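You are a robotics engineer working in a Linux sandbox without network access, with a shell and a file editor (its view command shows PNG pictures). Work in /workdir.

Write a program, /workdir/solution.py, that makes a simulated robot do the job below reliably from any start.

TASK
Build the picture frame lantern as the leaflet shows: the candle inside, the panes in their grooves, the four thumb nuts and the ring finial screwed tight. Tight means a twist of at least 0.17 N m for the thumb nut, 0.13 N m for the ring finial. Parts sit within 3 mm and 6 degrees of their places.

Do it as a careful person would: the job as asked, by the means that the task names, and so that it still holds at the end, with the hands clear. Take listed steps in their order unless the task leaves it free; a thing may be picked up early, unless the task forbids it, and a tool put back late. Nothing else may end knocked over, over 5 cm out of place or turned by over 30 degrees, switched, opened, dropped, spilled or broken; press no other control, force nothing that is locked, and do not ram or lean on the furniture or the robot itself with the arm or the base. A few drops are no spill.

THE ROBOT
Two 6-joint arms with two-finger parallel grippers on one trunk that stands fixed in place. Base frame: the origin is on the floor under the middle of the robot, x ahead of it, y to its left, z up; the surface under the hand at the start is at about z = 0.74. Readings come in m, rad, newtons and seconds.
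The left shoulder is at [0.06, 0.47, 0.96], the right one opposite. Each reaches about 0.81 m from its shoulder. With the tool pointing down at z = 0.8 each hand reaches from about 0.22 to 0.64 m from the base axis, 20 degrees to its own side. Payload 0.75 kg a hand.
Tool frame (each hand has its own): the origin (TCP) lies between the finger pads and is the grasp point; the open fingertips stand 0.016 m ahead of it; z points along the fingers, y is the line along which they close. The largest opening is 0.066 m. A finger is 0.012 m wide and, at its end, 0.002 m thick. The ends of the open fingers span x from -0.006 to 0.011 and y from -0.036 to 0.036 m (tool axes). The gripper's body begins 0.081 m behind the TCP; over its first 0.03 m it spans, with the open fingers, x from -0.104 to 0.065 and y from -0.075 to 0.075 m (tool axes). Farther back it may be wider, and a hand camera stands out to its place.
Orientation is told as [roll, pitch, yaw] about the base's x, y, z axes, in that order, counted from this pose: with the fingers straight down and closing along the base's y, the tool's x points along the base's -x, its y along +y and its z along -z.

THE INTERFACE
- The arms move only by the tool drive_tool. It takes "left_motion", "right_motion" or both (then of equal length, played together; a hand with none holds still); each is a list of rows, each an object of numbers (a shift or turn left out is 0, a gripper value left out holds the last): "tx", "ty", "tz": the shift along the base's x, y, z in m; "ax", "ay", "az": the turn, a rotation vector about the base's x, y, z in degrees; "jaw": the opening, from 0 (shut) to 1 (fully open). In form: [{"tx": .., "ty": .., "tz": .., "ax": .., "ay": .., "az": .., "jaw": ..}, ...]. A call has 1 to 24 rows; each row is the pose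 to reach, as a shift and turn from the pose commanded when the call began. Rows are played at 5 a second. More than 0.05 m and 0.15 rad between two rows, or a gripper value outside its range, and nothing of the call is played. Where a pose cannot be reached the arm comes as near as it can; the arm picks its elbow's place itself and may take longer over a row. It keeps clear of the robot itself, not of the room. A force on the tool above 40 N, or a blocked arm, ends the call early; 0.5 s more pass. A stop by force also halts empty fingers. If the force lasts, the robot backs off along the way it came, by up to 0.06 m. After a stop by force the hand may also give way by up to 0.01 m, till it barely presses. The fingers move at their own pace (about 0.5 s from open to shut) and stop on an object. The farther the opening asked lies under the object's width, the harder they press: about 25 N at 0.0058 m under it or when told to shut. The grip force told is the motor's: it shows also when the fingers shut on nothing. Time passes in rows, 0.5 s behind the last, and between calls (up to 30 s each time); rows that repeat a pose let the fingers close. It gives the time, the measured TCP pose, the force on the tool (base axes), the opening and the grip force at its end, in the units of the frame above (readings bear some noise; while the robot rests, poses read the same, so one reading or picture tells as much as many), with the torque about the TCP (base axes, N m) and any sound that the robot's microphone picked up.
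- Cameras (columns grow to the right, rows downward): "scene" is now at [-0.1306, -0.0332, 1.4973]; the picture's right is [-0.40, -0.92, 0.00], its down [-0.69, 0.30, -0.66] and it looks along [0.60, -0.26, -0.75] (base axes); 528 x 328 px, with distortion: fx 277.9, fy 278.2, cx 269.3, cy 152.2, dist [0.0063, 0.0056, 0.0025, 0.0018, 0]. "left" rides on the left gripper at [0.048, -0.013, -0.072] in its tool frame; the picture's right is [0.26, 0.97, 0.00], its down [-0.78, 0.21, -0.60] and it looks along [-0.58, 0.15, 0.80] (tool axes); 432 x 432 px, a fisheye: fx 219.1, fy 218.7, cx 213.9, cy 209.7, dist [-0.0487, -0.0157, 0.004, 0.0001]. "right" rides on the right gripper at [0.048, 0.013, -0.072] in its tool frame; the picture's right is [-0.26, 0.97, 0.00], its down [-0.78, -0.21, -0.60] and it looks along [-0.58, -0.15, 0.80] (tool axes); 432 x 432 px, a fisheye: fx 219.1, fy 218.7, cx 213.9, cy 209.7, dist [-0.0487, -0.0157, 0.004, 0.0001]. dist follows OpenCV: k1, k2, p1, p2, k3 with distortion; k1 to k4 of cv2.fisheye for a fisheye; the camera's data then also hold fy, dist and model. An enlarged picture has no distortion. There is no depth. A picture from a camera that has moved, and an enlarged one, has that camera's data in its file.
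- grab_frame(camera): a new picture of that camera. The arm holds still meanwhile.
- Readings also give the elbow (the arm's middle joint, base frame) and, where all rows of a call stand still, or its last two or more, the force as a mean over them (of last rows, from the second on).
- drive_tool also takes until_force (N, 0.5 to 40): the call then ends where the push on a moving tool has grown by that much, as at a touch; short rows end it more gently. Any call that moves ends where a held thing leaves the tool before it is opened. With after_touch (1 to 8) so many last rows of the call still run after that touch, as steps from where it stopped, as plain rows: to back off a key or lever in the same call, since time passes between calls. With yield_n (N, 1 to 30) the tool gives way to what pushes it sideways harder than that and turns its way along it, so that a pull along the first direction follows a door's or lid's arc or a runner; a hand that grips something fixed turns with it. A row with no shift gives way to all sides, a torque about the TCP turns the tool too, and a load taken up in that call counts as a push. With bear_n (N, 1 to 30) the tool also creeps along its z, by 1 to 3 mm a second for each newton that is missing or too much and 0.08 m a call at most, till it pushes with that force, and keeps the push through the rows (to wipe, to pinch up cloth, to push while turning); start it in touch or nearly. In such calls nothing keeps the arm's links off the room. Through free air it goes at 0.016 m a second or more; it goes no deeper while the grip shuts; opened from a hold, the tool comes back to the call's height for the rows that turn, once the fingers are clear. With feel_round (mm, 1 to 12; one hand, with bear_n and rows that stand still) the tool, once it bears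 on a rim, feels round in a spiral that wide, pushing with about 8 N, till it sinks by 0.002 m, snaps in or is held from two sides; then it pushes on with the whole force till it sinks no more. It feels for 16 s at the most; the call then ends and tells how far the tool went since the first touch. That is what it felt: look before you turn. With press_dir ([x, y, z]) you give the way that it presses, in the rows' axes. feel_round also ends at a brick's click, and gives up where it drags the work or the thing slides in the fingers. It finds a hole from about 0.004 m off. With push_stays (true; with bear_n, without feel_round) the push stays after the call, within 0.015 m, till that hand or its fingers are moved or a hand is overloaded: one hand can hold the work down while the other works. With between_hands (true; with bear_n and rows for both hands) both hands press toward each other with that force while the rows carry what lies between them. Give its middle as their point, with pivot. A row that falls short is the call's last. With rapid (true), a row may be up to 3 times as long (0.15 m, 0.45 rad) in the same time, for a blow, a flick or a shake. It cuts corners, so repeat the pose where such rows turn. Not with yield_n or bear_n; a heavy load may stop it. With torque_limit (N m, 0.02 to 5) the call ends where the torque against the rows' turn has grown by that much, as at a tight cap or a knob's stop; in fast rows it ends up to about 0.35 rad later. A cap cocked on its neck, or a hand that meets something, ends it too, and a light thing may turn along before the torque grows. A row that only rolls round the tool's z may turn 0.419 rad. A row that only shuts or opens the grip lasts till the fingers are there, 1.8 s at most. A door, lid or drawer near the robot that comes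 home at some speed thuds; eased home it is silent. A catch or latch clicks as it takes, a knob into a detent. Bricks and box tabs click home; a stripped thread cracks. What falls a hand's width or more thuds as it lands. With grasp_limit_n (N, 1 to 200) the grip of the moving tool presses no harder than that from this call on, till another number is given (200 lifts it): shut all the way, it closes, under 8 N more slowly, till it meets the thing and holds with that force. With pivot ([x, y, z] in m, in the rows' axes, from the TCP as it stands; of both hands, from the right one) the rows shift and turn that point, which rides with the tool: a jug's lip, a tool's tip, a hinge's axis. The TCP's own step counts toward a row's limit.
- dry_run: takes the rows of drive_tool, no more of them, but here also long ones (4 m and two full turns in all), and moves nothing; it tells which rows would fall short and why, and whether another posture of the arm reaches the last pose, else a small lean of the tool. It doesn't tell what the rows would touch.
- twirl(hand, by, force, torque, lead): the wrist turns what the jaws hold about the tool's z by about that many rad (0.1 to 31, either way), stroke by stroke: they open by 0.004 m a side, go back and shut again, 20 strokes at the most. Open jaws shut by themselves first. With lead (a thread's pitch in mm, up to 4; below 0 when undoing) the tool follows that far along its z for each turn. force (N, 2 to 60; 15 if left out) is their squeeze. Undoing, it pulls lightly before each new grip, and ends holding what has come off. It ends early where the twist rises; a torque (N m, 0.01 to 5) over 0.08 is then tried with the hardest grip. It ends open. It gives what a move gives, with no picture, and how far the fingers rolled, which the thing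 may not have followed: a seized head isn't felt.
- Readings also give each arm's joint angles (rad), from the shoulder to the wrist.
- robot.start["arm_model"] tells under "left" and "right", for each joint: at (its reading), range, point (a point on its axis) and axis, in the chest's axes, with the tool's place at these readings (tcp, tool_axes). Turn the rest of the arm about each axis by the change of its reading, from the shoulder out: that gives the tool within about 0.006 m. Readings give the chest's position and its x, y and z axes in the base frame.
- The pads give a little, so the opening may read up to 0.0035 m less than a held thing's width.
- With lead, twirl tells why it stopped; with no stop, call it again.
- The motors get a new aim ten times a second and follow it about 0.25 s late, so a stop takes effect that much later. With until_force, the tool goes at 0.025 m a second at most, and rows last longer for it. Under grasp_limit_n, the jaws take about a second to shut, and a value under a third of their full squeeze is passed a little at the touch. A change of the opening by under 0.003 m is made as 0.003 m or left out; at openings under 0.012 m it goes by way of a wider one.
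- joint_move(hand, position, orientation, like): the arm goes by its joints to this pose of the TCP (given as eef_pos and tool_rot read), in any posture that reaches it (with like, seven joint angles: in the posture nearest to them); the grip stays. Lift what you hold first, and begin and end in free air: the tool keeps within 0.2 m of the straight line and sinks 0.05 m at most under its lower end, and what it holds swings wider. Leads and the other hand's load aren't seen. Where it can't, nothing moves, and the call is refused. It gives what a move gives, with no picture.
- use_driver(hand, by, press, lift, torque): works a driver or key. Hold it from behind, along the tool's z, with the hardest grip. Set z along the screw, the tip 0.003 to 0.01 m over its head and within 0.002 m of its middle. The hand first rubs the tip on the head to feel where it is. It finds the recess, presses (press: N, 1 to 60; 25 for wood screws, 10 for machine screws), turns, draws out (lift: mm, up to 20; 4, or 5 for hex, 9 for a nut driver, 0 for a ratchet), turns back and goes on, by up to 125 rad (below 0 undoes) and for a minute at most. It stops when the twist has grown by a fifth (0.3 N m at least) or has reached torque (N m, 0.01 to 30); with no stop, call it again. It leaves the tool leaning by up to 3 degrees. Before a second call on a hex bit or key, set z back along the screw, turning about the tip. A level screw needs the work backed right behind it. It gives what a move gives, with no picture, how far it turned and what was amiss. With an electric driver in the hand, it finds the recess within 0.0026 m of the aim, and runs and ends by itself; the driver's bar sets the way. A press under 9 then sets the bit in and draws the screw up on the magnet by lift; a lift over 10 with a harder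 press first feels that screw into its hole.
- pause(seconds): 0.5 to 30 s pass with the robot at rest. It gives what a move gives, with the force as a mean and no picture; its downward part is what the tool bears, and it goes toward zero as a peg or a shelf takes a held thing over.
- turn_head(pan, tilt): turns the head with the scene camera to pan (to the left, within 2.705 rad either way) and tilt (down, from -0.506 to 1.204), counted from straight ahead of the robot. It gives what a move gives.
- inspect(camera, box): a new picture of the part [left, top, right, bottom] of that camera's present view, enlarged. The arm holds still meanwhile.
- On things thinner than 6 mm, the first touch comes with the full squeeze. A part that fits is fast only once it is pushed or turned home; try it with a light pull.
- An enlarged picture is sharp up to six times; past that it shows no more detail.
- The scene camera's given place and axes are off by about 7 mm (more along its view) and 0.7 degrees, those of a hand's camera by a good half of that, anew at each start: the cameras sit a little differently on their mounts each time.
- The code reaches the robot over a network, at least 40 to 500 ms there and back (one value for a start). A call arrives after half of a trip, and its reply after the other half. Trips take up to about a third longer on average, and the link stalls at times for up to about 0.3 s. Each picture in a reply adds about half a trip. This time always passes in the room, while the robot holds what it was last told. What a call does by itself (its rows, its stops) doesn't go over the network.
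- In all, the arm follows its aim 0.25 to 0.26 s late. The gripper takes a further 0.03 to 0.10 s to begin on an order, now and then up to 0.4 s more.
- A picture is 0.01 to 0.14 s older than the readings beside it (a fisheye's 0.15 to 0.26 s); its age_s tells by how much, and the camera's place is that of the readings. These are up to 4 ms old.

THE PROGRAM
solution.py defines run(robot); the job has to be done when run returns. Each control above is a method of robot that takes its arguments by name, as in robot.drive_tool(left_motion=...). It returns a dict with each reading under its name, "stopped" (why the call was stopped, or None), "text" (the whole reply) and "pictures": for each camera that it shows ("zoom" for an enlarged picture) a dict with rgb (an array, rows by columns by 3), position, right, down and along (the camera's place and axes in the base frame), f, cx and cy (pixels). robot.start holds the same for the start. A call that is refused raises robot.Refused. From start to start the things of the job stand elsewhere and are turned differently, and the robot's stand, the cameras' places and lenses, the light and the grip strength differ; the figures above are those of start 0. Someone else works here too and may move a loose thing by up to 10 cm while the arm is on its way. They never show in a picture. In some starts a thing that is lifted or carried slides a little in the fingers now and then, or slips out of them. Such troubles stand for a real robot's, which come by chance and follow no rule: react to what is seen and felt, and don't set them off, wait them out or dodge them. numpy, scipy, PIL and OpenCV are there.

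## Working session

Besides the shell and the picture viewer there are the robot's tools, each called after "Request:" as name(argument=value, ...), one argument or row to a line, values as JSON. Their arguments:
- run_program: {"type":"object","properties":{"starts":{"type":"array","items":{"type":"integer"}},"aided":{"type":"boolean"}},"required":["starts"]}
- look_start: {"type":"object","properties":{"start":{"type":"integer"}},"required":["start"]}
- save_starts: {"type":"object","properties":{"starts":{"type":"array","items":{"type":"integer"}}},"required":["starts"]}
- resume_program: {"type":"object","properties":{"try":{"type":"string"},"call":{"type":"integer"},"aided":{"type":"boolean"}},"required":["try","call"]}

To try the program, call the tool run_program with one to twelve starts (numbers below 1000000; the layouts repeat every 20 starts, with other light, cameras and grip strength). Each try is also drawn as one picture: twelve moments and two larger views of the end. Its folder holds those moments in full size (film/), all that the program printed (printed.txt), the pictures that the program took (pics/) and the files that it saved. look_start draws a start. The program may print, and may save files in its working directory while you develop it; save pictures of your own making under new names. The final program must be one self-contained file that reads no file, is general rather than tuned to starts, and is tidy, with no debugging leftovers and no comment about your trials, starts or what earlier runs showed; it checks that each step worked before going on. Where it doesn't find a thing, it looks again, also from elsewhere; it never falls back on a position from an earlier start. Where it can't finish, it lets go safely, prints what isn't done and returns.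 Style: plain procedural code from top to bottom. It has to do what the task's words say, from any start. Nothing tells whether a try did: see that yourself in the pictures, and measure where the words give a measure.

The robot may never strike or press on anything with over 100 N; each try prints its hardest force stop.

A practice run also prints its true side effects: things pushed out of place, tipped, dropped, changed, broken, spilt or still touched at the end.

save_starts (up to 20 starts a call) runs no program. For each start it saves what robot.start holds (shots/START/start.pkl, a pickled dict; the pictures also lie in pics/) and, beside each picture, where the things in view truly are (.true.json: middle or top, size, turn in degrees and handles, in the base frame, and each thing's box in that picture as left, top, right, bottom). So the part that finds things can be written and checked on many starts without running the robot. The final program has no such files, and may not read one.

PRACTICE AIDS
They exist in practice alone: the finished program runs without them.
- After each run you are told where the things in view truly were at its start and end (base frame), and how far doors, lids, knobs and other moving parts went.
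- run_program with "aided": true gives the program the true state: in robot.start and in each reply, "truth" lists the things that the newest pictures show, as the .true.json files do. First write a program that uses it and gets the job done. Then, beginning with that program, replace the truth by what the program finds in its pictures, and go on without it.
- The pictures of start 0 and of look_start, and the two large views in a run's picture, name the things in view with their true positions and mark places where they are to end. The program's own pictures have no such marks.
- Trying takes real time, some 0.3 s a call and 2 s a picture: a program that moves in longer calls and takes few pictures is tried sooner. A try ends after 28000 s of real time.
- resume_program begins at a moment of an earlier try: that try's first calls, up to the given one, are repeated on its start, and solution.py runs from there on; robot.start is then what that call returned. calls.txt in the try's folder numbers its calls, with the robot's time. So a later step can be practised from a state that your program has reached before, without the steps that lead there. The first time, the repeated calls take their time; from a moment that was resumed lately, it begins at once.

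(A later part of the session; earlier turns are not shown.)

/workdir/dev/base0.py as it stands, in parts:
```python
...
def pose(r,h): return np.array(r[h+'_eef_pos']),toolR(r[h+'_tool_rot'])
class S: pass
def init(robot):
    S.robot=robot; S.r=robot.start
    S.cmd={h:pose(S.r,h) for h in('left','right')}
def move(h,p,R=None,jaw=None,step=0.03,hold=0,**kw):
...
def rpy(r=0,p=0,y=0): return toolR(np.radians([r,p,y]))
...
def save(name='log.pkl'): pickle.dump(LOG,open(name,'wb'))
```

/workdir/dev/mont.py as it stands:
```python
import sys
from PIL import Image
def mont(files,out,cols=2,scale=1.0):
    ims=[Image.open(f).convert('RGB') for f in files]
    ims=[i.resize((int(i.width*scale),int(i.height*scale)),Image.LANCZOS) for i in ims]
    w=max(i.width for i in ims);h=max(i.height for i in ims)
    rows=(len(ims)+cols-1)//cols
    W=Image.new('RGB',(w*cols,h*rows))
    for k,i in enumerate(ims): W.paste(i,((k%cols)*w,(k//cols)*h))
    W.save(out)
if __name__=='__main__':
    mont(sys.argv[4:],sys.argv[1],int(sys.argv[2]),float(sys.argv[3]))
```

```bash
cd /workdir; ls -la runs/004_start0 | head; cut -c1-170 runs/004_start0/printed.txt; cat runs/004_start0/calls.txt | tr '\n' ';'; ls runs/004_start0/pics/*.png | tr '\n' ' '
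```

```text
total 18404
drwxr-xr-x 4 agent agent     4096 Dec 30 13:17 .
drwxr-xr-x 5 agent agent     4096 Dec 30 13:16 ..
-rw-r--r-- 1 agent agent      962 Jan  1  1970 calls.txt
drwxr-xr-x 2 agent agent     4096 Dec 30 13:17 film
-rw-r--r-- 1 agent agent  1326047 Jan  1  1970 film.png
-rw-r--r-- 1 agent agent 17480143 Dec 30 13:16 log.pkl
drwxr-xr-x 2 agent agent     4096 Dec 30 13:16 pics
-rw-r--r-- 1 agent agent     9294 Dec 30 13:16 printed.txt
-rw-r--r-- 1 agent agent     3993 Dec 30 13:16 solution.py
/workdir/runs/004_start0 ['.link', 'solution.py', 'printed.txt', 'pics']
right [0.37, -0.3, 0.92] [0.371, -0.3015, 0.9237] [0.004, -0.005, 0.004] [0.0, 0.1, 2.4]
post 3.62 times; it has an f, cx and cy of its own [('candle cup', [0.353, 0.108, 0.759], [0.036, 0.036, 0.026], -90.0), ('beaded ring', [0.383, 0.008, 0.761], [0.059, 0.
wide 0.46 times; it has an f, cx and cy of its own [('candle cup', [0.353, 0.108, 0.759], [0.036, 0.036, 0.026], -90.0), ('beaded ring', [0.383, 0.008, 0.761], [0.059, 0.
right [0.47, -0.37, 0.92] [0.4639, -0.3702, 0.9181] [0.002, 0.007, 0.0] [-4.2, -0.8, -0.8]
pane 1.53 times; it has an f, cx and cy of its own [('candle cup', [0.353, 0.108, 0.759], [0.036, 0.036, 0.026], -90.0), ('beaded ring', [0.383, 0.008, 0.761], [0.059, 0.
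right [0.47, -0.37, 0.92] [0.4655, -0.3694, 0.9181] [0.03, -0.01, 1.569] [-1.2, -0.3, 0.4]
pane 1.64 times; it has an f, cx and cy of its own [('candle cup', [0.353, 0.108, 0.759], [0.036, 0.036, 0.026], -90.0), ('beaded ring', [0.383, 0.008, 0.761], [0.059, 0.
right [0.43, -0.14, 0.94] [0.4253, -0.1427, 0.9347] [0.024, 0.0, 1.576] [-4.8, -3.8, 0.0]
base 1.16 times; it has an f, cx and cy of its own [('candle cup', [0.353, 0.108, 0.759], [0.036, 0.036, 0.026], -90.0), ('beaded ring', [0.383, 0.008, 0.761], [0.059, 0.
right [0.43, -0.14, 0.94] [0.4288, -0.143, 0.9352] [-0.01, 0.003, 0.005] [-0.9, -0.9, 0.6]
base 1.16 times; it has an f, cx and cy of its own [('candle cup', [0.353, 0.108, 0.759], [0.036, 0.036, 0.026], -90.0), ('beaded ring', [0.383, 0.008, 0.761], [0.059, 0.
rod 2.03 times; it has an f, cx and cy of its own [('candle cup', [0.353, 0.108, 0.759], [0.036, 0.036, 0.026], -90.0), ('beaded ring', [0.383, 0.008, 0.761], [0.059, 0.0
right [0.283, -0.14, 0.94] [0.2833, -0.1432, 0.9327] [-0.018, 0.004, 0.002] [3.3, 3.0, 0.2]
base 1.65 times; it has an f, cx and cy of its own [('candle cup', [0.353, 0.108, 0.759], [0.036, 0.036, 0.026], -90.0), ('beaded ring', [0.383, 0.008, 0.761], [0.059, 0.
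right [0.283, -0.1, 0.83] [0.2797, -0.1052, 0.8277] [-0.014, -0.002, 0.002] [-1.7, -3.1, 0.8]
finial 2.91 times; it has an f, cx and cy of its own [('candle cup', [0.353, 0.108, 0.759], [0.036, 0.036, 0.026], -90.0), ('beaded ring', [0.383, 0.008, 0.761], [0.059, 
right [0.283, -0.33, 0.8] [0.2782, -0.3281, 0.8014] [-0.005, 0.0, 0.002] [1.8, 1.2, -1.8]
nut 3.48 times; it has an f, cx and cy of its own [('candle cup', [0.353, 0.108, 0.759], [0.036, 0.036, 0.026], -90.0), ('beaded ring', [0.383, 0.008, 0.761], [0.059, 0.0
left [0.478, 0.158, 0.86] [0.4719, 0.1605, 0.8655] [-0.01, 0.01, -0.002] [-4.3, 3.9, -0.6]
crown 1.01 times; it has an f, cx and cy of its own [('candle cup', [0.353, 0.108, 0.759], [0.036, 0.036, 0.026], -90.0), ('beaded ring', [0.383, 0.008, 0.761], [0.059, 0
left [0.478, 0.158, 0.86] [0.473, 0.1591, 0.8624] [-0.051, 0.007, -1.565] [-4.4, 3.0, 0.0]
crown 0.66 times; it has an f, cx and cy of its own [('candle cup', [0.353, 0.108, 0.759], [0.036, 0.036, 0.026], -90.0), ('beaded ring', [0.383, 0.008, 0.761], [0.059, 0
left [0.498, 0.008, 0.88] [0.4874, 0.0676, 0.8688] [-0.046, 0.024, -1.244] [-2.0, 1.1, -0.1]
roof 1.67 times; it has an f, cx and cy of its own [('candle cup', [0.353, 0.108, 0.759], [0.036, 0.036, 0.026], -90.0), ('beaded ring', [0.383, 0.008, 0.761], [0.059, 0.
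left [0.383, 0.008, 0.84] [0.3696, 0.0722, 0.8205] [-0.044, 0.04, -1.244] [0.4, 0.0, -1.7]
ring 2.27 times; it has an f, cx and cy of its own [('candle cup', [0.353, 0.108, 0.759], [0.036, 0.036, 0.026], -90.0), ('beaded ring', [0.383, 0.008, 0.761], [0.059, 0.
left [0.353, 0.108, 0.84] [0.3418, 0.1629, 0.8324] [-0.007, 0.015, -0.201] [2.3, -3.1, 0.0]
cup 2.55 times; it has an f, cx and cy of its own [('candle cup', [0.353, 0.108, 0.759], [0.036, 0.036, 0.026], -90.0), ('beaded ring', [0.383, 0.008, 0.761], [0.059, 0.0
candle 2.53 times; it has an f, cx and cy of its own [('candle cup', [0.353, 0.108, 0.759], [0.036, 0.036, 0.026], -90.0), ('beaded ring', [0.383, 0.008, 0.761], [0.059, 
left [0.288, 0.008, 0.82] [0.2775, 0.0702, 0.8175] [-0.007, 0.005, -0.194] [-1.6, 3.6, -0.5]
hood 1.54 times; it has an f, cx and cy of its own [('candle cup', [0.353, 0.108, 0.759], [0.036, 0.036, 0.026], -90.0), ('beaded ring', [0.383, 0.008, 0.761], [0.059, 0.
1 3.6 s drive_tool;2 4.9 s turn_head;3 7.2 s drive_tool;4 7.3 s grab_frame;5 7.6 s inspect;6 7.8 s inspect;7 10.0 s drive_tool;8 10.1 s grab_frame;9 10.4 s inspect;10 13.9 s drive_tool;11 14.1 s grab_frame;12 14.3 s inspect;13 17.0 s drive_tool;14 17.2 s grab_frame;15 17.4 s inspect;16 20.9 s drive_tool;17 21.1 s grab_frame;18 21.4 s inspect;19 21.6 s inspect;20 23.7 s drive_tool;21 23.9 s grab_frame;22 24.1 s inspect;23 26.1 s drive_tool;24 26.2 s grab_frame;25 26.4 s inspect;26 29.2 s drive_tool;27 29.4 s grab_frame;28 29.6 s inspect;29 31.3 s drive_tool;30 34.0 s drive_tool;31 37.4 s drive_tool;32 37.6 s grab_frame;33 37.8 s inspect;34 41.4 s drive_tool;35 41.5 s grab_frame;36 41.8 s inspect;37 43.3 s drive_tool;38 43.5 s grab_frame;39 43.7 s inspect;40 45.9 s drive_tool;41 46.0 s grab_frame;42 46.3 s inspect;43 49.0 s drive_tool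;44 49.2 s grab_frame;45 49.6 s inspect;46 49.8 s inspect;47 52.0 s drive_tool;48 52.1 s grab_frame;49 52.4 s inspect;runs/004_start0/pics/000_left.png runs/004_start0/pics/000_right.png runs/004_start0/pics/000_scene.png runs/004_start0/pics/005_right.png runs/004_start0/pics/006_zoom.png runs/004_start0/pics/007_zoom.png runs/004_start0/pics/009_right.png runs/004_start0/pics/010_zoom.png runs/004_start0/pics/013_right.png runs/004_start0/pics/014_zoom.png runs/004_start0/pics/016_right.png runs/004_start0/pics/017_zoom.png runs/004_start0/pics/020_right.png runs/004_start0/pics/021_zoom.png runs/004_start0/pics/022_zoom.png runs/004_start0/pics/024_right.png runs/004_start0/pics/025_zoom.png runs/004_start0/pics/028_right.png runs/004_start0/pics/029_zoom.png runs/004_start0/pics/031_right.png runs/004_start0/pics/032_zoom.png runs/004_start0/pics/038_left.png runs/004_start0/pics/039_zoom.png runs/004_start0/pics/041_left.png runs/004_start0/pics/042_zoom.png runs/004_start0/pics/045_left.png runs/004_start0/pics/046_zoom.png runs/004_start0/pics/048_left.png runs/004_start0/pics/049_zoom.png runs/004_start0/pics/052_left.png runs/004_start0/pics/053_zoom.png runs/004_start0/pics/054_zoom.png runs/004_start0/pics/056_left.png runs/004_start0/pics/057_zoom.png 
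```

```bash
cd /workdir; P=runs/004_start0/pics; python3 dev/mont.py /tmp/a.png 4 0.92 $P/005_right.png $P/006_zoom.png $P/007_zoom.png $P/010_zoom.png $P/013_right.png $P/014_zoom.png $P/017_zoom.png $P/020_right.png $P/021_zoom.png $P/022_zoom.png $P/025_zoom.png $P/029_zoom.png $P/032_zoom.png $P/039_zoom.png $P/046_zoom.png $P/049_zoom.png; python3 - <<'EOF'
import pickle
L=pickle.load(open('/workdir/runs/004_start0/log.pkl','rb'))
names=set()
for d in L:
    t=d['truth']; 
    for x in t: names.add((x['name'],tuple(x['centre']),tuple(x['size'])))
for n in sorted(names): print(n)
print(L[1]['pictures']['zoom'].keys()); z=L[1]['pictures']['zoom']; r=L[0]['pictures']['right']
print({k:v for k,v in z.items() if k!='rgb'}); print({k:v for k,v in r.items() if k!='rgb'})
print([d['state']['text'] for d in L if d['tag']=='roof'][0])
print(L[0]['truth'][0])
EOF
```

```text
('beaded ring', (0.383, 0.008, 0.761), (0.059, 0.059, 0.01))
('candle cup', (0.353, 0.108, 0.759), (0.036, 0.036, 0.026))
('framed pane', (0.488, -0.481, 0.8), (0.087, 0.003, 0.108))
('framed pane', (0.488, -0.426, 0.8), (0.087, 0.003, 0.108))
('framed pane', (0.488, -0.371, 0.8), (0.087, 0.003, 0.108))
('framed pane', (0.488, -0.316, 0.8), (0.087, 0.003, 0.108))
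('grooved post', (0.368, -0.477, 0.804), (0.02, 0.02, 0.116))
('grooved post', (0.368, -0.417, 0.804), (0.02, 0.02, 0.116))
('grooved post', (0.368, -0.357, 0.804), (0.02, 0.02, 0.116))
('grooved post', (0.368, -0.297, 0.804), (0.02, 0.02, 0.116))
('lantern crown plate', (0.478, 0.158, 0.762), (0.128, 0.128, 0.008))
('lantern roof', (0.498, 0.008, 0.781), (0.08, 0.08, 0.07))
('round hood', (0.288, 0.008, 0.752), (0.046, 0.046, 0.012))
('thumb nut', (0.283, -0.357, 0.754), (0.022, 0.022, 0.017))
('thumb nut', (0.283, -0.297, 0.754), (0.022, 0.022, 0.017))
('unlit candle', (0.353, 0.188, 0.776), (0.028, 0.028, 0.06))
dict_keys(['position', 'right', 'down', 'along', 'f', 'cx', 'cy', 'age_s', 'rgb'])
{'position': array([ 0.3218, -0.2882,  0.9965]), 'right': array([0.252 , 0.9677, 0.0054]), 'down': array([ 0.7731, -0.2047,  0.6004]), 'along': array([ 0.5821, -0.1472, -0.7997]), 'f': 793.5, 'cx': 199.4, 'cy': 494.6, 'age_s': 0.223}
{'position': array([ 0.3218, -0.2882,  0.9966]), 'right': array([0.252 , 0.9677, 0.0055]), 'down': array([ 0.773 , -0.2047,  0.6005]), 'along': array([ 0.5822, -0.1471, -0.7996]), 'f': 219.1, 'cx': 213.9, 'cy': 209.7, 'fy': 218.7, 'dist': array([-0.0487, -0.0157,  0.004 ,  0.0001]), 'model': 'fisheye', 'age_s': 0.227}
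time_s: 43.3
left_eef_pos: [0.4874, 0.0676, 0.8688]
left_tool_rot: [-0.046, 0.024, -1.244]
left_ft_force: [-2.0, 1.1, -0.1]
left_moment: [0.02, 0.04, -0.06]
left_grip_width: 0.0659
left_finger_force: 0.2
left_joint angles: [0.745, 1.164, 0.0, 0.258, 0.028, 1.763, -0.496]
left_elbow: [0.2799, 0.267, 1.0239]
left hand out of reach, approached as far as the arm can: row 4 (row 4: the arm is stretched; short by 0.005 m and 0.017 rad)
right_eef_pos: [0.3483, -0.5964, 1.0507]
right_tool_rot: [0.014, 0.002, -0.002]
right_ft_force: [-1.3, 1.4, -1.0]
right_moment: [-0.05, 0.0, -0.02]
right_grip_width: 0.0659
right_finger_force: 0.1
right_joint angles: [-0.421, -0.141, 0.0, 1.763, 0.012, 1.529, -0.421]
right_elbow: [0.075, -0.477, 1.2649]
left joints allow a turn about the tool's z of: [2.443, -3.491]
chest position: [-0.0, -0.0, 0.9599]
chest axes: [[1.0, 0.0, 0.0], [0.0, 1.0, 0.0], [0.0, 0.0, 1.0]]
head pan, tilt: [-0.152, 0.948]
{'name': 'candle cup', 'centre': [0.353, 0.108, 0.759], 'size': [0.036, 0.036, 0.026], 'yaw': -90.0, 'tilt': 0, 'foot_top_z': [0.746, 0.772]}
```

View /tmp/a.png

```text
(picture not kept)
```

```bash
cd /workdir; cat > dev/v0.py <<'EOF'
import numpy as np, cv2, json, pickle
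from PIL import Image
def load(path):
    c=json.load(open(path+'.json')); c={k:(np.array(v) if isinstance(v,list) else v) for k,v in c.items()}
    c['rgb']=np.array(Image.open(path+'.png').convert('RGB')); return c
def project(cam,P):
    d=P-cam['position']; x,y,z=d@cam['right'],d@cam['down'],d@cam['along']
    if cam.get('model')=='fisheye':
        r=np.hypot(x,y)+1e-12; th=np.arctan2(r,z); k=cam['dist']; td=th*(1+k[0]*th**2+k[1]*th**4+k[2]*th**6+k[3]*th**8)
        return np.stack([cam['cx']+cam['f']*td*x/r,cam['cy']+cam['fy']*td*y/r],-1)
    return np.stack([cam['cx']+cam['f']*x/z,cam['cy']+cam['f']*y/z],-1)
def rect(cam,x0,x1,y0,y1,res,z=0.746):
    xs=np.arange(x1,x0,-res); ys=np.arange(y1,y0,-res)
    P=np.stack(np.broadcast_arrays(xs[:,None],ys[None,:],z),-1)
    uv=project(cam,P).astype(np.float32)
    return cv2.remap(cam['rgb'],uv[...,0],uv[...,1],cv2.INTER_CUBIC)
EOF
python3 - <<'EOF'
import sys; sys.path.insert(0,'dev')
from v0 import *
ims=[rect(load(f'runs/003_start0/pics/{k:03d}_zoom'),0.2,0.6,-0.58,0.3,0.00055) for k in (14,11,10,9,12,13)]
o=ims[0]
for i in ims[1:]:
    m=cv2.erode((i.sum(2)>0).astype(np.uint8),np.ones((5,5)))>0; o[m]=i[m]
Image.fromarray(o).save('/tmp/a.png')
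EOF
```

```text
(no output)
```

View /tmp/a.png

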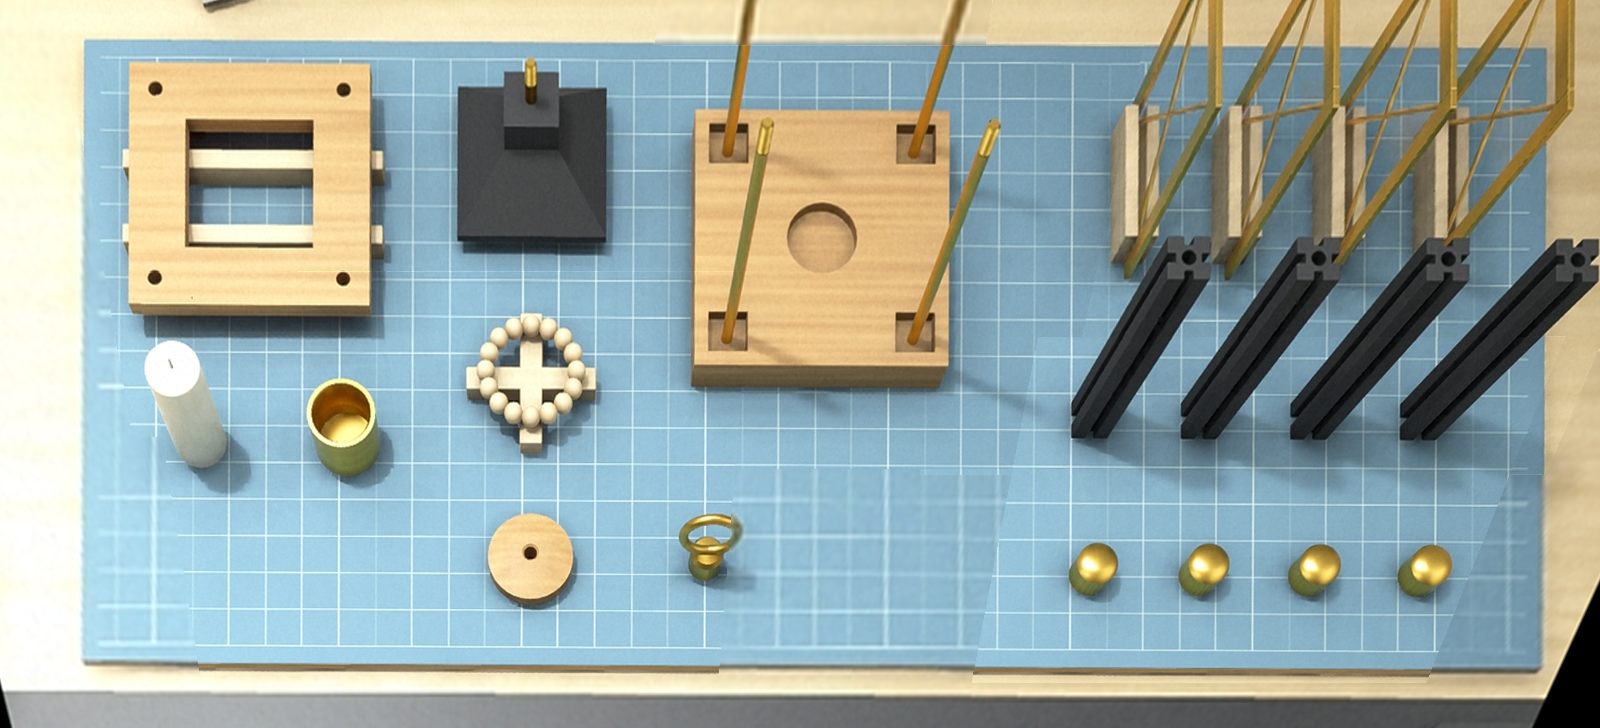

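```bash
cd /workdir; cat > dev/v1.py <<'EOF'
import numpy as np, cv2, json, pickle
from PIL import Image
from scipy.spatial.transform import Rotation as Rot
from scipy import ndimage as ndi
GRID=0.02; MAT_Z=0.746
def frame(R=None,p=(0,0,0)):
    T=np.eye(4)
    if R is not None: T[:3,:3]=R
    T[:3,3]=p; return T
def turn(v): return Rot.from_rotvec(v).as_matrix()
def rotvec(R): return Rot.from_matrix(R[:3,:3]).as_rotvec()
def inv(T): return frame(T[:3,:3].T,-T[:3,:3].T@T[:3,3])
def apply(T,P): return np.asarray(P)@T[:3,:3].T+T[:3,3]
def nudge(T,d): return frame(turn(d[3:])@T[:3,:3],T[:3,3]+d[:3])
def view_of(pic):
    R=np.stack([pic['right'],pic['down'],pic['along']],1); u,_,vt=np.linalg.svd(R)
    T=frame(u@vt,pic['position'])
    return dict(rgb=pic['rgb'],read=T,T=T.copy(),f=np.array([pic['f'],pic.get('fy',pic['f'])]),c=np.array([pic['cx'],pic['cy']]),dist=pic.get('dist'),model=pic.get('model'))
def load(path):
    c=json.load(open(path+'.json')); c={k:(np.array(v) if isinstance(v,list) else v) for k,v in c.items()}
    c['rgb']=np.array(Image.open(path+'.png').convert('RGB')); return view_of(c)
def project(v,P):
    d=(np.asarray(P)-v['T'][:3,3])@v['T'][:3,:3]
    if v['model']=='fisheye':
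        r=np.hypot(d[...,0],d[...,1])+1e-12; th=np.arctan2(r,d[...,2]); k=v['dist']
        s=th*(1+k[0]*th**2+k[1]*th**4+k[2]*th**6+k[3]*th**8)/r
    else: s=1/np.maximum(d[...,2],1e-4)
    return v['c']+v['f']*d[...,:2]*s[...,None]
def rays(v,uv):
    a=(np.asarray(uv,float)-v['c'])/v['f']
    if v['model']=='fisheye':
        td=np.linalg.norm(a,axis=-1)+1e-12; th=td.copy(); k=v['dist']
        for _ in range(8): th=td/(1+k[0]*th**2+k[1]*th**4+k[2]*th**6+k[3]*th**8)
        return np.concatenate([a*(np.sin(th)/td)[...,None],np.cos(th)[...,None]],-1)
    d=np.concatenate([a,np.ones(a.shape[:-1]+(1,))],-1); return d/np.linalg.norm(d,axis=-1,keepdims=True)
def onplane(v,uv,z=MAT_Z):
    d=rays(v,uv)@v['T'][:3,:3].T; return v['T'][:3,3]+d*((z-v['T'][2,3])/d[...,2])[...,None]
def sample(img,uv):
    uv=np.asarray(uv,np.float32); s=uv.shape[:-1]; q=uv.reshape(-1,2); n=len(q)
    pad=(-n)%256; q=np.concatenate([q,np.zeros((pad,2),np.float32)]).reshape(-1,256,2)
    o=cv2.remap(img,q[...,0],q[...,1],cv2.INTER_LINEAR,borderMode=cv2.BORDER_REPLICATE)
    return o.reshape((-1,)+img.shape[2:])[:n].reshape(s+img.shape[2:])
def grid_points(v,sig=1.3):
    rgb=v['rgb'].astype(np.float32); g=np.log(rgb[...,0]*0.6+rgb[...,1]*0.4+10)
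    D=lambda a,b: ndi.gaussian_filter(g,sig,order=(b,a))
    gx,gy,xx,xy,yy=D(1,0),D(0,1),D(2,0),D(1,1),D(0,2)
    m=(xx+yy)/2; s=np.hypot((xx-yy)/2,xy); lo,hi=m-s,m+s
    ang=0.5*np.arctan2(2*xy,xx-yy)+np.pi/2; nx,ny=np.cos(ang),np.sin(ang)
    t=-(gx*nx+gy*ny)/np.minimum(lo,-1e-9)
    ok=(-lo*sig**2>0.012)&(np.abs(hi)<-0.35*lo)&(np.abs(t*nx)<0.5)&(np.abs(t*ny)<0.5)
    ok[:4]=ok[-4:]=False; ok[:,:4]=ok[:,-4:]=False
    r,c=np.nonzero(ok); n=np.c_[nx[ok],ny[ok]]; uv=np.c_[c,r]+n*t[ok][:,None]
    sm=cv2.GaussianBlur(rgb,(0,0),1.0)
    a,b=sample(sm,uv+n*3.5*sig),sample(sm,uv-n*3.5*sig)
    blue=lambda c:(c[:,2]>1.12*c[:,0]+5)&(c[:,2]>60)
    keep=blue(a)&blue(b)&(np.abs(np.log((a[:,0]+10)/(b[:,0]+10)))<0.15)
    return uv[keep],n[keep]
def grid_pose(v,origin=(0,0),free_f=False,lines=None):
    uv,n=grid_points(v)
    if len(uv)<150: return None
    d=rays(v,uv); N=np.cross(d,rays(v,uv+n[:,::-1]*[1,-1])); N/=np.linalg.norm(N,axis=1,keepdims=True)
    R=v['T'][:3,:3].copy(); p=v['T'][:3,3].copy()
    for sc in (0.2,0.15,0.1,0.06,0.04,0.03,0.03):
        W=N@R.T; fam=(np.abs(W[:,1])<np.abs(W[:,0])).astype(int); e=np.eye(3)[fam]
        res=(W*e).sum(1); J=np.cross(W,e); w=1/(1+(res/sc)**2)**2
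        R=turn(-np.linalg.solve(J.T@(J*w[:,None])+1e-3*np.eye(3),J.T@(w*res)))@R
    D=d@R.T; good=(np.abs(res)<0.1)&(D[:,2]<-0.3); d,D,fam,uv=d[good],D[good],fam[good],uv[good]; ax=1-fam; i=np.arange(len(d))
    a=D[i,ax]/-D[:,2]; hs=(p[2]-MAT_Z)+np.arange(-0.03,0.03,0.0005)
    ph=np.stack([np.exp(2j*np.pi/GRID*hs[:,None]*a[ax==k][None]).sum(1) for k in (0,1)],1)
    b=np.abs(ph).sum(1).argmax(); p[2]=MAT_Z+hs[b]
    want=np.array(origin)-np.angle(ph[b])*GRID/(2*np.pi); p[:2]+=(want-p[:2]+GRID/2)%GRID-GRID/2
    for sc in (4,3,2,1.5,1,0.7,0.5,0.5):
        D=d@R.T; h=p[2]-MAT_Z; s=h/-D[:,2]; X=p+D*s[:,None]
        x=X[i,ax]-np.array(origin)[ax]; k=np.round(x/GRID); res=x-k*GRID
        if lines is not None: res=res-np.array([lines[a_].get(int(k_),0) for a_,k_ in zip(ax,k)])
        g=np.eye(3)[ax]; g[:,2]=-D[i,ax]/D[:,2]
        J=np.c_[g,np.cross(D*s[:,None],g)]
        px=s*np.linalg.norm(g,axis=1)/v['f'][0]
        sd=np.hypot(px*0.5,0.0002)
        w=1/(1+(res/(sd*sc*2))**2)**2/sd**2
        H=J.T@(J*w[:,None]); st=-np.linalg.solve(H,J.T@(w*res)); p=p+st[:3]; R=turn(st[3:])@R
    inl=np.abs(res)<2*sd
    return dict(T=frame(R,p),n=len(d),inl=inl.mean(),rms=np.sqrt(np.mean((res/px)[inl]**2)),sd=np.sqrt(np.diag(np.linalg.inv(H))),uv=uv[inl],res=res[inl],k=k[inl],ax=ax[inl])
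EOF
python3 - <<'EOF'
import sys,time; sys.path.insert(0,'dev')
from v1 import *
np.set_printoptions(precision=2,suppress=True,linewidth=150)
# grid phase from scene
v=load('runs/003_start0/pics/012_zoom'); uv,n=grid_points(v); X=onplane(v,uv)
for k in (0,1):
    m=np.abs(n[:,1-k])>0.9; print(k,np.angle(np.exp(2j*np.pi*X[m,k]/GRID).sum())*GRID/2/np.pi)
org=(0.008,0.008)
for k in (9,10,11,12,13,14):
    v=load(f'runs/003_start0/pics/{k:03d}_zoom'); g=grid_pose(v,org)
    if g: print(k,g['n'],round(g['inl'],2),round(g['rms'],2),(g['T'][:3,3]-v['T'][:3,3])*1000,np.degrees(rotvec(g['T']@inv(v['T']))),g['sd']*1000)
L=pickle.load(open('runs/004_start0/log.pkl','rb'))
for d in L:
    c,p=list(d['pictures'].items())[0]; v=view_of(p); t=time.time(); g=grid_pose(v,org)
    if g: print(d['tag'],g['n'],round(g['inl'],2),round(g['rms'],2),(g['T'][:3,3]-v['T'][:3,3])*1000,np.degrees(rotvec(g['T']@inv(v['T']))),round(time.time()-t,2))
EOF
```

```text
0 0.005287608266921166
1 -0.006605238091998137
9 5158 1.0 0.29 [ 8.55 15.29 -3.15] [-0.16  0.21  0.23] [0.11 0.21 0.18 0.2  0.19 0.13]
10 3419 0.99 0.21 [28.65 35.13 -3.33] [-0.15  0.22  0.24] [0.19 0.28 0.3  0.29 0.26 0.2 ]
11 3381 0.99 0.27 [ 6.96 -3.5  -5.11] [-0.22  0.07  0.18] [0.16 0.3  0.22 0.27 0.26 0.18]
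12 5983 1.0 0.25 [ 8.3  -4.62 -2.98] [-0.17  0.2   0.22] [0.16 0.28 0.17 0.29 0.25 0.15]
13 5128 1.0 0.24 [ 6.85 14.91 -3.77] [-0.13  0.09  0.25] [0.2  0.22 0.27 0.26 0.29 0.15]
14 3186 1.0 0.27 [-31.97  15.91  -4.03] [-0.22  0.19  0.2 ] [0.44 0.48 0.34 0.47 0.6  0.28]
raw 2695 0.99 0.35 [  7.94 -10.13  -4.21] [-3.31 -0.37  2.8 ] 0.04
post 3353 0.98 0.38 [ 6.63  8.84 -5.59] [-3.23 -0.57  2.81] 0.03
wide 2522 1.0 0.16 [-12.29   9.39  -4.35] [-3.25 -0.42  2.79] 0.03
raw 1613 0.98 0.35 [ 8.92 -9.65 -3.48] [-3.28  0.67  2.71] 0.02
pane 4054 0.99 0.22 [ 7.49 -9.47 -3.92] [-3.41  0.48  2.62] 0.03
raw 1748 0.94 0.38 [13.34 17.48 -1.46] [-3.23  0.45  2.65] 0.02
pane 3582 0.99 0.23 [-6.81 -2.58 -1.62] [-3.24  0.33  2.65] 0.03
raw 2216 0.99 0.37 [11.67 -2.6  -2.06] [-3.12 -1.23  2.09] 0.03
base 5698 1.0 0.16 [-7.58 -3.02 -2.27] [-3.15 -1.15  2.06] 0.04
raw 2453 0.98 0.35 [ 6.92 10.89 -5.04] [-3.3  -1.16  2.05] 0.03
base 6023 1.0 0.17 [ 7.16 10.74 -5.76] [-3.36 -1.01  2.04] 0.04
rod 6089 1.0 0.2 [ 7.08 -9.55 -5.62] [-3.3  -1.01  2.03] 0.04
raw 2244 0.98 0.33 [  7.78 -10.14  -5.82] [-2.94 -1.76  2.57] 0.03
base 3598 1.0 0.22 [-12.     8.93  -6.25] [-2.87 -1.62  2.59] 0.03
raw 2403 0.97 0.32 [  6.78 -10.77  -6.12] [-2.63 -1.7   3.26] 0.03
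finial 3369 0.99 0.64 [ 7.51  8.46 -5.35] [-2.48 -1.21  3.3 ] 0.03
raw 2305 0.99 0.29 [  7.53 -11.16  -4.28] [-2.46 -0.09  4.02] 0.03
nut 2099 0.98 0.77 [ 7.98  8.22 -3.73] [-2.34  0.32  4.03] 0.02
raw 1261 0.98 0.32 [ 2.03 -6.07 -7.84] [-1.23 -1.02 -0.54] 0.02
crown 3036 1.0 0.19 [ 1.48 -5.72 -8.  ] [-1.38 -1.13 -0.54] 0.03
raw 1534 0.97 0.38 [ 3.23 -4.43 -8.33] [-0.84 -0.64 -0.47] 0.02
crown 1149 0.99 0.22 [ 3.8  -4.72 -8.52] [-0.79 -0.41 -0.54] 0.02
raw 1886 0.98 0.37 [ 5.02 -6.74  2.26] [-2.52 -1.97 -0.66] 0.03
roof 3278 1.0 0.27 [ 4.85 -7.96  0.07] [-2.48 -2.01 -0.46] 0.03
raw 3194 0.99 0.29 [ 1.08 -4.29 -8.7 ] [-1.33 -0.38 -0.44] 0.03
ring 4442 1.0 0.34 [ 1.18 -5.22 -8.4 ] [-1.36 -0.49 -0.51] 0.03
raw 2583 1.0 0.31 [ 1.76 13.65 -7.92] [-1.54 -0.79 -0.57] 0.03
cup 3043 0.98 0.42 [ 0.44 -6.69 -8.92] [-1.61 -1.23 -0.61] 0.03
candle 3025 1.0 0.4 [ 0.99 -5.36 -8.13] [-1.99 -0.95 -0.75] 0.03
raw 2110 0.99 0.3 [-0.15 13.37 -7.36] [-1.87 -0.73 -0.59] 0.02
hood 2330 0.99 0.31 [ 0.04 -7.35 -6.86] [-1.72 -0.5  -0.58] 0.02
```

```bash
cd /workdir; python3 - <<'EOF'
import sys,time; sys.path.insert(0,'dev')
from v1 import *
np.set_printoptions(precision=2,suppress=True,linewidth=150)
org=(0.003,-0.007)
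L=pickle.load(open('runs/004_start0/log.pkl','rb'))
V=[load(f'runs/003_start0/pics/{k:03d}_zoom') for k in (9,10,11,12,13)]+[view_of(list(d['pictures'].values())[0]) for d in L if d['tag']!='raw']
lines=[{},{}]
for it in range(6):
    acc=[{},{}]
    for v in V:
        g=grid_pose(v,org,lines=lines)
        dp=g['T'][:3,3]-v['T'][:3,3]; sh=np.round(dp[:2]/GRID).astype(int)
        if it==0 and sh.any(): v['T'][:3,:3]=g['T'][:3,:3]; v['T'][:3,3]=g['T'][:3,3]-np.r_[sh*GRID,0]; g=grid_pose(v,org,lines=lines)
        v['T']=g['T']
        if it==5: print((g['T'][:3,3]-v['read'][:3,3])*1000,np.degrees(rotvec(g['T']@inv(v['read']))),round(g['rms'],2))
        for a in (0,1):
            for k in np.unique(g['k'][g['ax']==a]):
                m=(g['ax']==a)&(g['k']==k)
                if m.sum()>40: acc[a].setdefault(int(k),[]).append(np.median(g['res'][m]))
    for a in (0,1):
        for k,r in acc[a].items(): lines[a][k]=lines[a].get(k,0)+np.mean(r)
for a in (0,1): print([(k,round(lines[a][k]*1000,2)) for k in sorted(lines[a])])
EOF
```

```text
[ 3.5   0.07 -2.85] [-0.15  0.22  0.24] 0.11
[123.21 119.97  -1.22] [-0.11  0.27  0.26] 0.36
[ 2.47  0.73 -3.5 ] [-0.19  0.15  0.21] 0.1
[ 2.93  0.23 -3.9 ] [-0.16  0.15  0.23] 0.08
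[  1.95 120.84  -4.42] [-0.18  0.08  0.22] 0.41
[ 3.31 -5.96 -4.16] [-3.22 -0.12  2.81] 0.11
[-116.86   -5.78   -4.43] [-3.23 -0.35  2.79] 0.15
[ 2.4  -4.83 -3.9 ] [-3.34  0.46  2.63] 0.11
[ 8.13  2.31 -1.52] [-3.24  0.33  2.64] 0.11
[ 7.2   1.98 -2.27] [-3.15 -1.19  2.06] 0.08
[ 2.11 -4.56 -5.68] [-3.31 -1.01  2.04] 0.09
[ 1.97 -4.66 -5.69] [-3.3  -1.03  2.03] 0.08
[ 3.2  -6.21 -6.05] [-2.85 -1.57  2.6 ] 0.11
[ 2.15 -6.13 -5.74] [-2.63 -1.36  3.25] 0.13
[ 2.94 -6.67 -3.71] [-2.38  0.31  4.02] 0.14
[-3.44 -1.   -8.01] [-1.31 -1.09 -0.53] 0.08
[-0.96  0.41 -8.41] [-0.81 -0.34 -0.5 ] 0.19
[-0.25 -2.97  0.01] [-2.48 -2.03 -0.46] 0.12
[-3.82 -0.09 -8.47] [-1.39 -0.49 -0.52] 0.11
[-3.83 -1.7  -8.12] [-1.53 -0.9  -0.59] 0.08
[-3.94 -1.92 -8.34] [-1.5  -0.95 -0.58] 0.09
[-5.06 -2.28 -7.19] [-1.78 -0.57 -0.6 ] 0.11
[(6, np.float64(0.18)), (7, np.float64(0.08)), (8, np.float64(0.2)), (9, np.float64(0.2)), (10, np.float64(0.07)), (11, np.float64(0.01)), (12, np.float64(-0.08)), (13, np.float64(0.0)), (14, np.float64(0.01)), (15, np.float64(-0.02)), (16, np.float64(-0.02)), (17, np.float64(-0.03)), (18, np.float64(-0.03)), (19, np.float64(-0.04)), (20, np.float64(-0.02)), (21, np.float64(-0.02)), (22, np.float64(-0.02)), (23, np.float64(-0.08)), (24, np.float64(-0.12)), (25, np.float64(-0.06)), (26, np.float64(0.0)), (27, np.float64(0.37)), (28, np.float64(-0.11)), (29, np.float64(0.08)), (30, np.float64(-0.02)), (31, np.float64(0.06)), (32, np.float64(0.25)), (33, np.float64(0.48)), (34, np.float64(0.02))]
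[(-26, np.float64(0.14)), (-25, np.float64(-0.41)), (-24, np.float64(-0.01)), (-23, np.float64(0.28)), (-22, np.float64(-0.18)), (-21, np.float64(0.13)), (-20, np.float64(-0.19)), (-19, np.float64(-0.05)), (-18, np.float64(0.15)), (-17, np.float64(-0.08)), (-16, np.float64(-0.04)), (-15, np.float64(-0.25)), (-14, np.float64(0.02)), (-13, np.float64(0.28)), (-12, np.float64(-0.15)), (-11, np.float64(-0.04)), (-10, np.float64(-0.3)), (-9, np.float64(-0.04)), (-8, np.float64(0.19)), (-7, np.float64(-0.13)), (-6, np.float64(0.01)), (-5, np.float64(-0.31)), (-4, np.float64(0.01)), (-3, np.float64(0.3)), (-2, np.float64(-0.24)), (-1, np.float64(0.05)), (0, np.float64(0.4)), (1, np.float64(-0.06)), (2, np.float64(0.26)), (3, np.float64(-0.21)), (4, np.float64(0.06)), (5, np.float64(-0.46)), (6, np.float64(-0.08)), (7, np.float64(0.23)), (8, np.float64(-0.26)), (9, np.float64(-0.0)), (10, np.float64(-0.37)), (11, np.float64(-0.14)), (12, np.float64(0.2))]
```

```bash
cd /workdir; cat dev/base0.py > solution.py; cat >> solution.py <<'EOF'
def note(tag): keep({'pictures':{}},tag)
def shot(h,tag):
    return keep(S.robot.inspect(camera=h,box=[110,20,320,230]),tag)
def run(robot):
    init(robot); rng=np.random.default_rng(1)
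    move('left',[0.30,0.40,1.05],rpy())
    robot.turn_head(pan=-0.15,tilt=0.95)
    h='right'
    p=np.array([0.33,-0.2,0.95]); move(h,p,rpy(),hold=2)
    for ax in range(3):
        for sg,n in ((1,14),(-1,24),(1,10)):
            for i in range(n):
                p=p+np.eye(3)[ax]*0.001*sg; move(h,p)
                if i%4==3: shot(h,f'sweep{ax}')
                else: note(f'sweep{ax}')
    robot_r=robot.pause(seconds=5); S.r=robot_r; shot(h,'pause')
    for h,sg in (('right',1),('left',-1)):
        for i in range(22):
            p=[rng.uniform(0.28,0.45),rng.uniform(-0.42,-0.08) if sg>0 else rng.uniform(0.03,0.2),rng.uniform(0.93,1.0)]
            move(h,p,rpy(rng.uniform(-15,15),rng.uniform(-15,15),rng.uniform(-100,100)),hold=1)
            if 'out of reach' in S.r['text']: S.cmd[h]=pose(S.r,h); print('reach',h,p)
            shot(h,'cal_'+h)
        move(h,[0.3,-0.5*sg,1.05],rpy())
    h='right'
    move(h,[0.33,-0.14,0.95],rpy(),jaw=0); move(h,[0.33,-0.14,0.775],hold=2); print(S.r[h+'_eef_pos'])
    keep(robot.inspect(camera='scene',box=[200,100,360,200]),'push0')
    for i in range(14):
        move(h,S.cmd[h][0]+[0.004,0,0]); print(S.r[h+'_eef_pos'],S.r[h+'_ft_force']); note('push')
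    keep(robot.inspect(camera='scene',box=[200,100,360,200]),'push1')
    move(h,[0.3,-0.14,0.8])
    keep(robot.inspect(camera='scene',box=[200,100,360,200]),'push2')
    save()
EOF
```

```text
(no output)
```

Request:
run_program(
  starts=[0,1],
)

```text
start 0: the program ran to its end; ended at 295 s after 292 calls; force stops 0; side effects: none; picture: runs/005_start0/film.png
truly, at the start (base frame, m): candle cup middle [0.353, 0.108, 0.759], turned -90.0 degrees; beaded ring middle [0.383, 0.008, 0.761], turned -90.0 degrees; unlit candle middle [0.353, 0.188, 0.776], turned -90.0 degrees; grooved post middle [0.368, -0.297, 0.804], turned -90.0 degrees; framed pane middle [0.488, -0.316, 0.8], turned 0.0 degrees; grooved post middle [0.368, -0.357, 0.804], turned -90.0 degrees; framed pane middle [0.488, -0.371, 0.8], turned 0.0 degrees; grooved post middle [0.368, -0.417, 0.804], turned -90.0 degrees; framed pane middle [0.488, -0.426, 0.8], turned 0.0 degrees; grooved post middle [0.368, -0.477, 0.804], turned -90.0 degrees; framed pane middle [0.488, -0.481, 0.8], turned 0.0 degrees; lantern crown plate middle [0.478, 0.158, 0.762], turned -90.0 degrees; lantern roof middle [0.498, 0.008, 0.781], turned -90.0 degrees; round hood middle [0.288, 0.008, 0.752], turned -90.0 degrees; thumb nut middle [0.283, -0.297, 0.754], turned -90.0 degrees; thumb nut middle [0.283, -0.357, 0.754], turned -90.0 degrees
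truly, at the end (base frame, m): candle cup middle [0.353, 0.108, 0.759], turned -90.0 degrees; beaded ring middle [0.383, 0.008, 0.761], turned -90.0 degrees; unlit candle middle [0.353, 0.188, 0.776], turned -90.0 degrees; grooved post middle [0.368, -0.297, 0.804], turned -90.0 degrees; framed pane middle [0.488, -0.316, 0.8], turned 0.0 degrees; grooved post middle [0.368, -0.357, 0.804], turned -90.0 degrees; framed pane middle [0.488, -0.371, 0.8], turned 0.0 degrees; grooved post middle [0.368, -0.417, 0.804], turned -90.0 degrees; framed pane middle [0.488, -0.426, 0.8], turned 0.0 degrees; grooved post middle [0.368, -0.477, 0.804], turned -90.0 degrees; framed pane middle [0.488, -0.481, 0.8], turned 0.0 degrees; lantern crown plate middle [0.478, 0.158, 0.762], turned -90.0 degrees; lantern roof middle [0.498, 0.008, 0.781], turned -90.0 degrees; round hood middle [0.288, 0.008, 0.752], turned -90.0 degrees; thumb nut middle [0.283, -0.297, 0.754], turned -90.0 degrees; thumb nut middle [0.283, -0.357, 0.754], turned -90.0 degrees
reach left [0.44983439999506936, 0.0745649553522982, 0.9894331165301491]
reach left [0.4422057272673292, 0.16541283877963317, 0.9770111343786493]
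[0.3298, -0.1409, 0.7779]
[0.3303, -0.1437, 0.7747] [-2.1, -2.1, 0.5]
[0.3338, -0.1446, 0.7745] [-2.1, -3.1, 0.4]
[0.3361, -0.1438, 0.7743] [-1.6, -2.8, 1.5]
[0.34, -0.1441, 0.7736] [-2.3, -2.7, 1.2]
[0.3437, -0.145, 0.7735] [-2.5, -1.7, 0.7]
[0.3473, -0.1449, 0.7726] [-2.7, -2.9, 1.2]
[0.3514, -0.1439, 0.7722] [-3.0, -3.3, 1.8]
[0.3559, -0.1432, 0.7729] [-2.6, -2.1, 1.8]
[0.3595, -0.1439, 0.7731] [-2.9, -3.1, 0.9]
[0.3628, -0.1435, 0.7722] [-2.3, -2.9, -0.1]
[0.3676, -0.1434, 0.7723] [-2.8, -3.2, 1.0]
[0.3702, -0.1431, 0.773] [-3.8, -3.7, 1.6]
[0.3717, -0.1419, 0.7734] [-6.3, -3.2, 3.0]
[0.3738, -0.1397, 0.7738] [-6.5, -3.4, 3.2]

start 1: the program ran to its end; ended at 296 s after 292 calls; force stops 0; side effects: none; picture: runs/005_start1/film.png
truly, at the start (base frame, m): candle cup middle [0.353, 0.108, 0.759], turned -90.0 degrees; beaded ring middle [0.383, 0.008, 0.761], turned -90.0 degrees; unlit candle middle [0.353, 0.188, 0.776], turned -90.0 degrees; grooved post middle [0.368, -0.297, 0.804], turned -90.0 degrees; framed pane middle [0.488, -0.316, 0.8], turned 0.0 degrees; grooved post middle [0.368, -0.357, 0.804], turned -90.0 degrees; framed pane middle [0.488, -0.371, 0.8], turned 0.0 degrees; grooved post middle [0.368, -0.417, 0.804], turned -90.0 degrees; framed pane middle [0.488, -0.426, 0.8], turned 0.0 degrees; grooved post middle [0.368, -0.477, 0.804], turned -90.0 degrees; framed pane middle [0.488, -0.481, 0.8], turned 0.0 degrees; lantern crown plate middle [0.478, 0.158, 0.762], turned -90.0 degrees; lantern roof middle [0.498, 0.008, 0.781], turned -90.0 degrees; round hood middle [0.288, 0.008, 0.752], turned -90.0 degrees; thumb nut middle [0.283, -0.297, 0.754], turned -90.0 degrees; thumb nut middle [0.283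, -0.357, 0.754], turned -90.0 degrees
truly, at the end (base frame, m): candle cup middle [0.353, 0.108, 0.759], turned -90.0 degrees; beaded ring middle [0.383, 0.008, 0.761], turned -90.0 degrees; unlit candle middle [0.353, 0.188, 0.776], turned -90.0 degrees; grooved post middle [0.368, -0.297, 0.804], turned -90.0 degrees; framed pane middle [0.488, -0.316, 0.8], turned 0.0 degrees; grooved post middle [0.368, -0.357, 0.804], turned -90.0 degrees; framed pane middle [0.488, -0.371, 0.8], turned 0.0 degrees; grooved post middle [0.368, -0.417, 0.804], turned -90.0 degrees; framed pane middle [0.488, -0.426, 0.8], turned 0.0 degrees; grooved post middle [0.368, -0.477, 0.804], turned -90.0 degrees; framed pane middle [0.488, -0.481, 0.8], turned 0.0 degrees; lantern crown plate middle [0.478, 0.158, 0.762], turned -90.0 degrees; lantern roof middle [0.498, 0.008, 0.781], turned -90.0 degrees; round hood middle [0.288, 0.008, 0.752], turned -90.0 degrees; thumb nut middle [0.283, -0.297, 0.754], turned -90.0 degrees; thumb nut middle [0.283, -0.357, 0.754], turned -90.0 degrees
reach left [0.44983439999506936, 0.0745649553522982, 0.9894331165301491]
reach left [0.4422057272673292, 0.16541283877963317, 0.9770111343786493]
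[0.3297, -0.1413, 0.7775]
[0.3288, -0.1431, 0.7742] [-2.4, -2.1, 0.2]
[0.3322, -0.1429, 0.7737] [-1.8, -1.8, 1.1]
[0.3365, -0.1429, 0.7743] [-2.4, -2.9, 0.9]
[0.3407, -0.1428, 0.7734] [-2.6, -1.3, -0.1]
[0.3446, -0.1423, 0.7742] [-2.4, -2.1, 1.3]
[0.349, -0.1428, 0.7735] [-2.7, -2.1, 0.4]
[0.3527, -0.1431, 0.774] [-3.3, -2.0, 1.0]
[0.3561, -0.1422, 0.7738] [-2.6, -1.6, 2.2]
[0.3603, -0.1421, 0.7741] [-2.4, -2.7, 1.2]
[0.3643, -0.1421, 0.7735] [-2.5, -2.9, 1.8]
[0.3675, -0.1426, 0.7736] [-3.7, -3.9, 2.0]
[0.3695, -0.1405, 0.7736] [-5.6, -3.5, 2.3]
[0.3708, -0.1386, 0.7732] [-6.6, -3.6, 3.4]
[0.3733, -0.1373, 0.7736] [-8.9, -3.0, 4.8]
```

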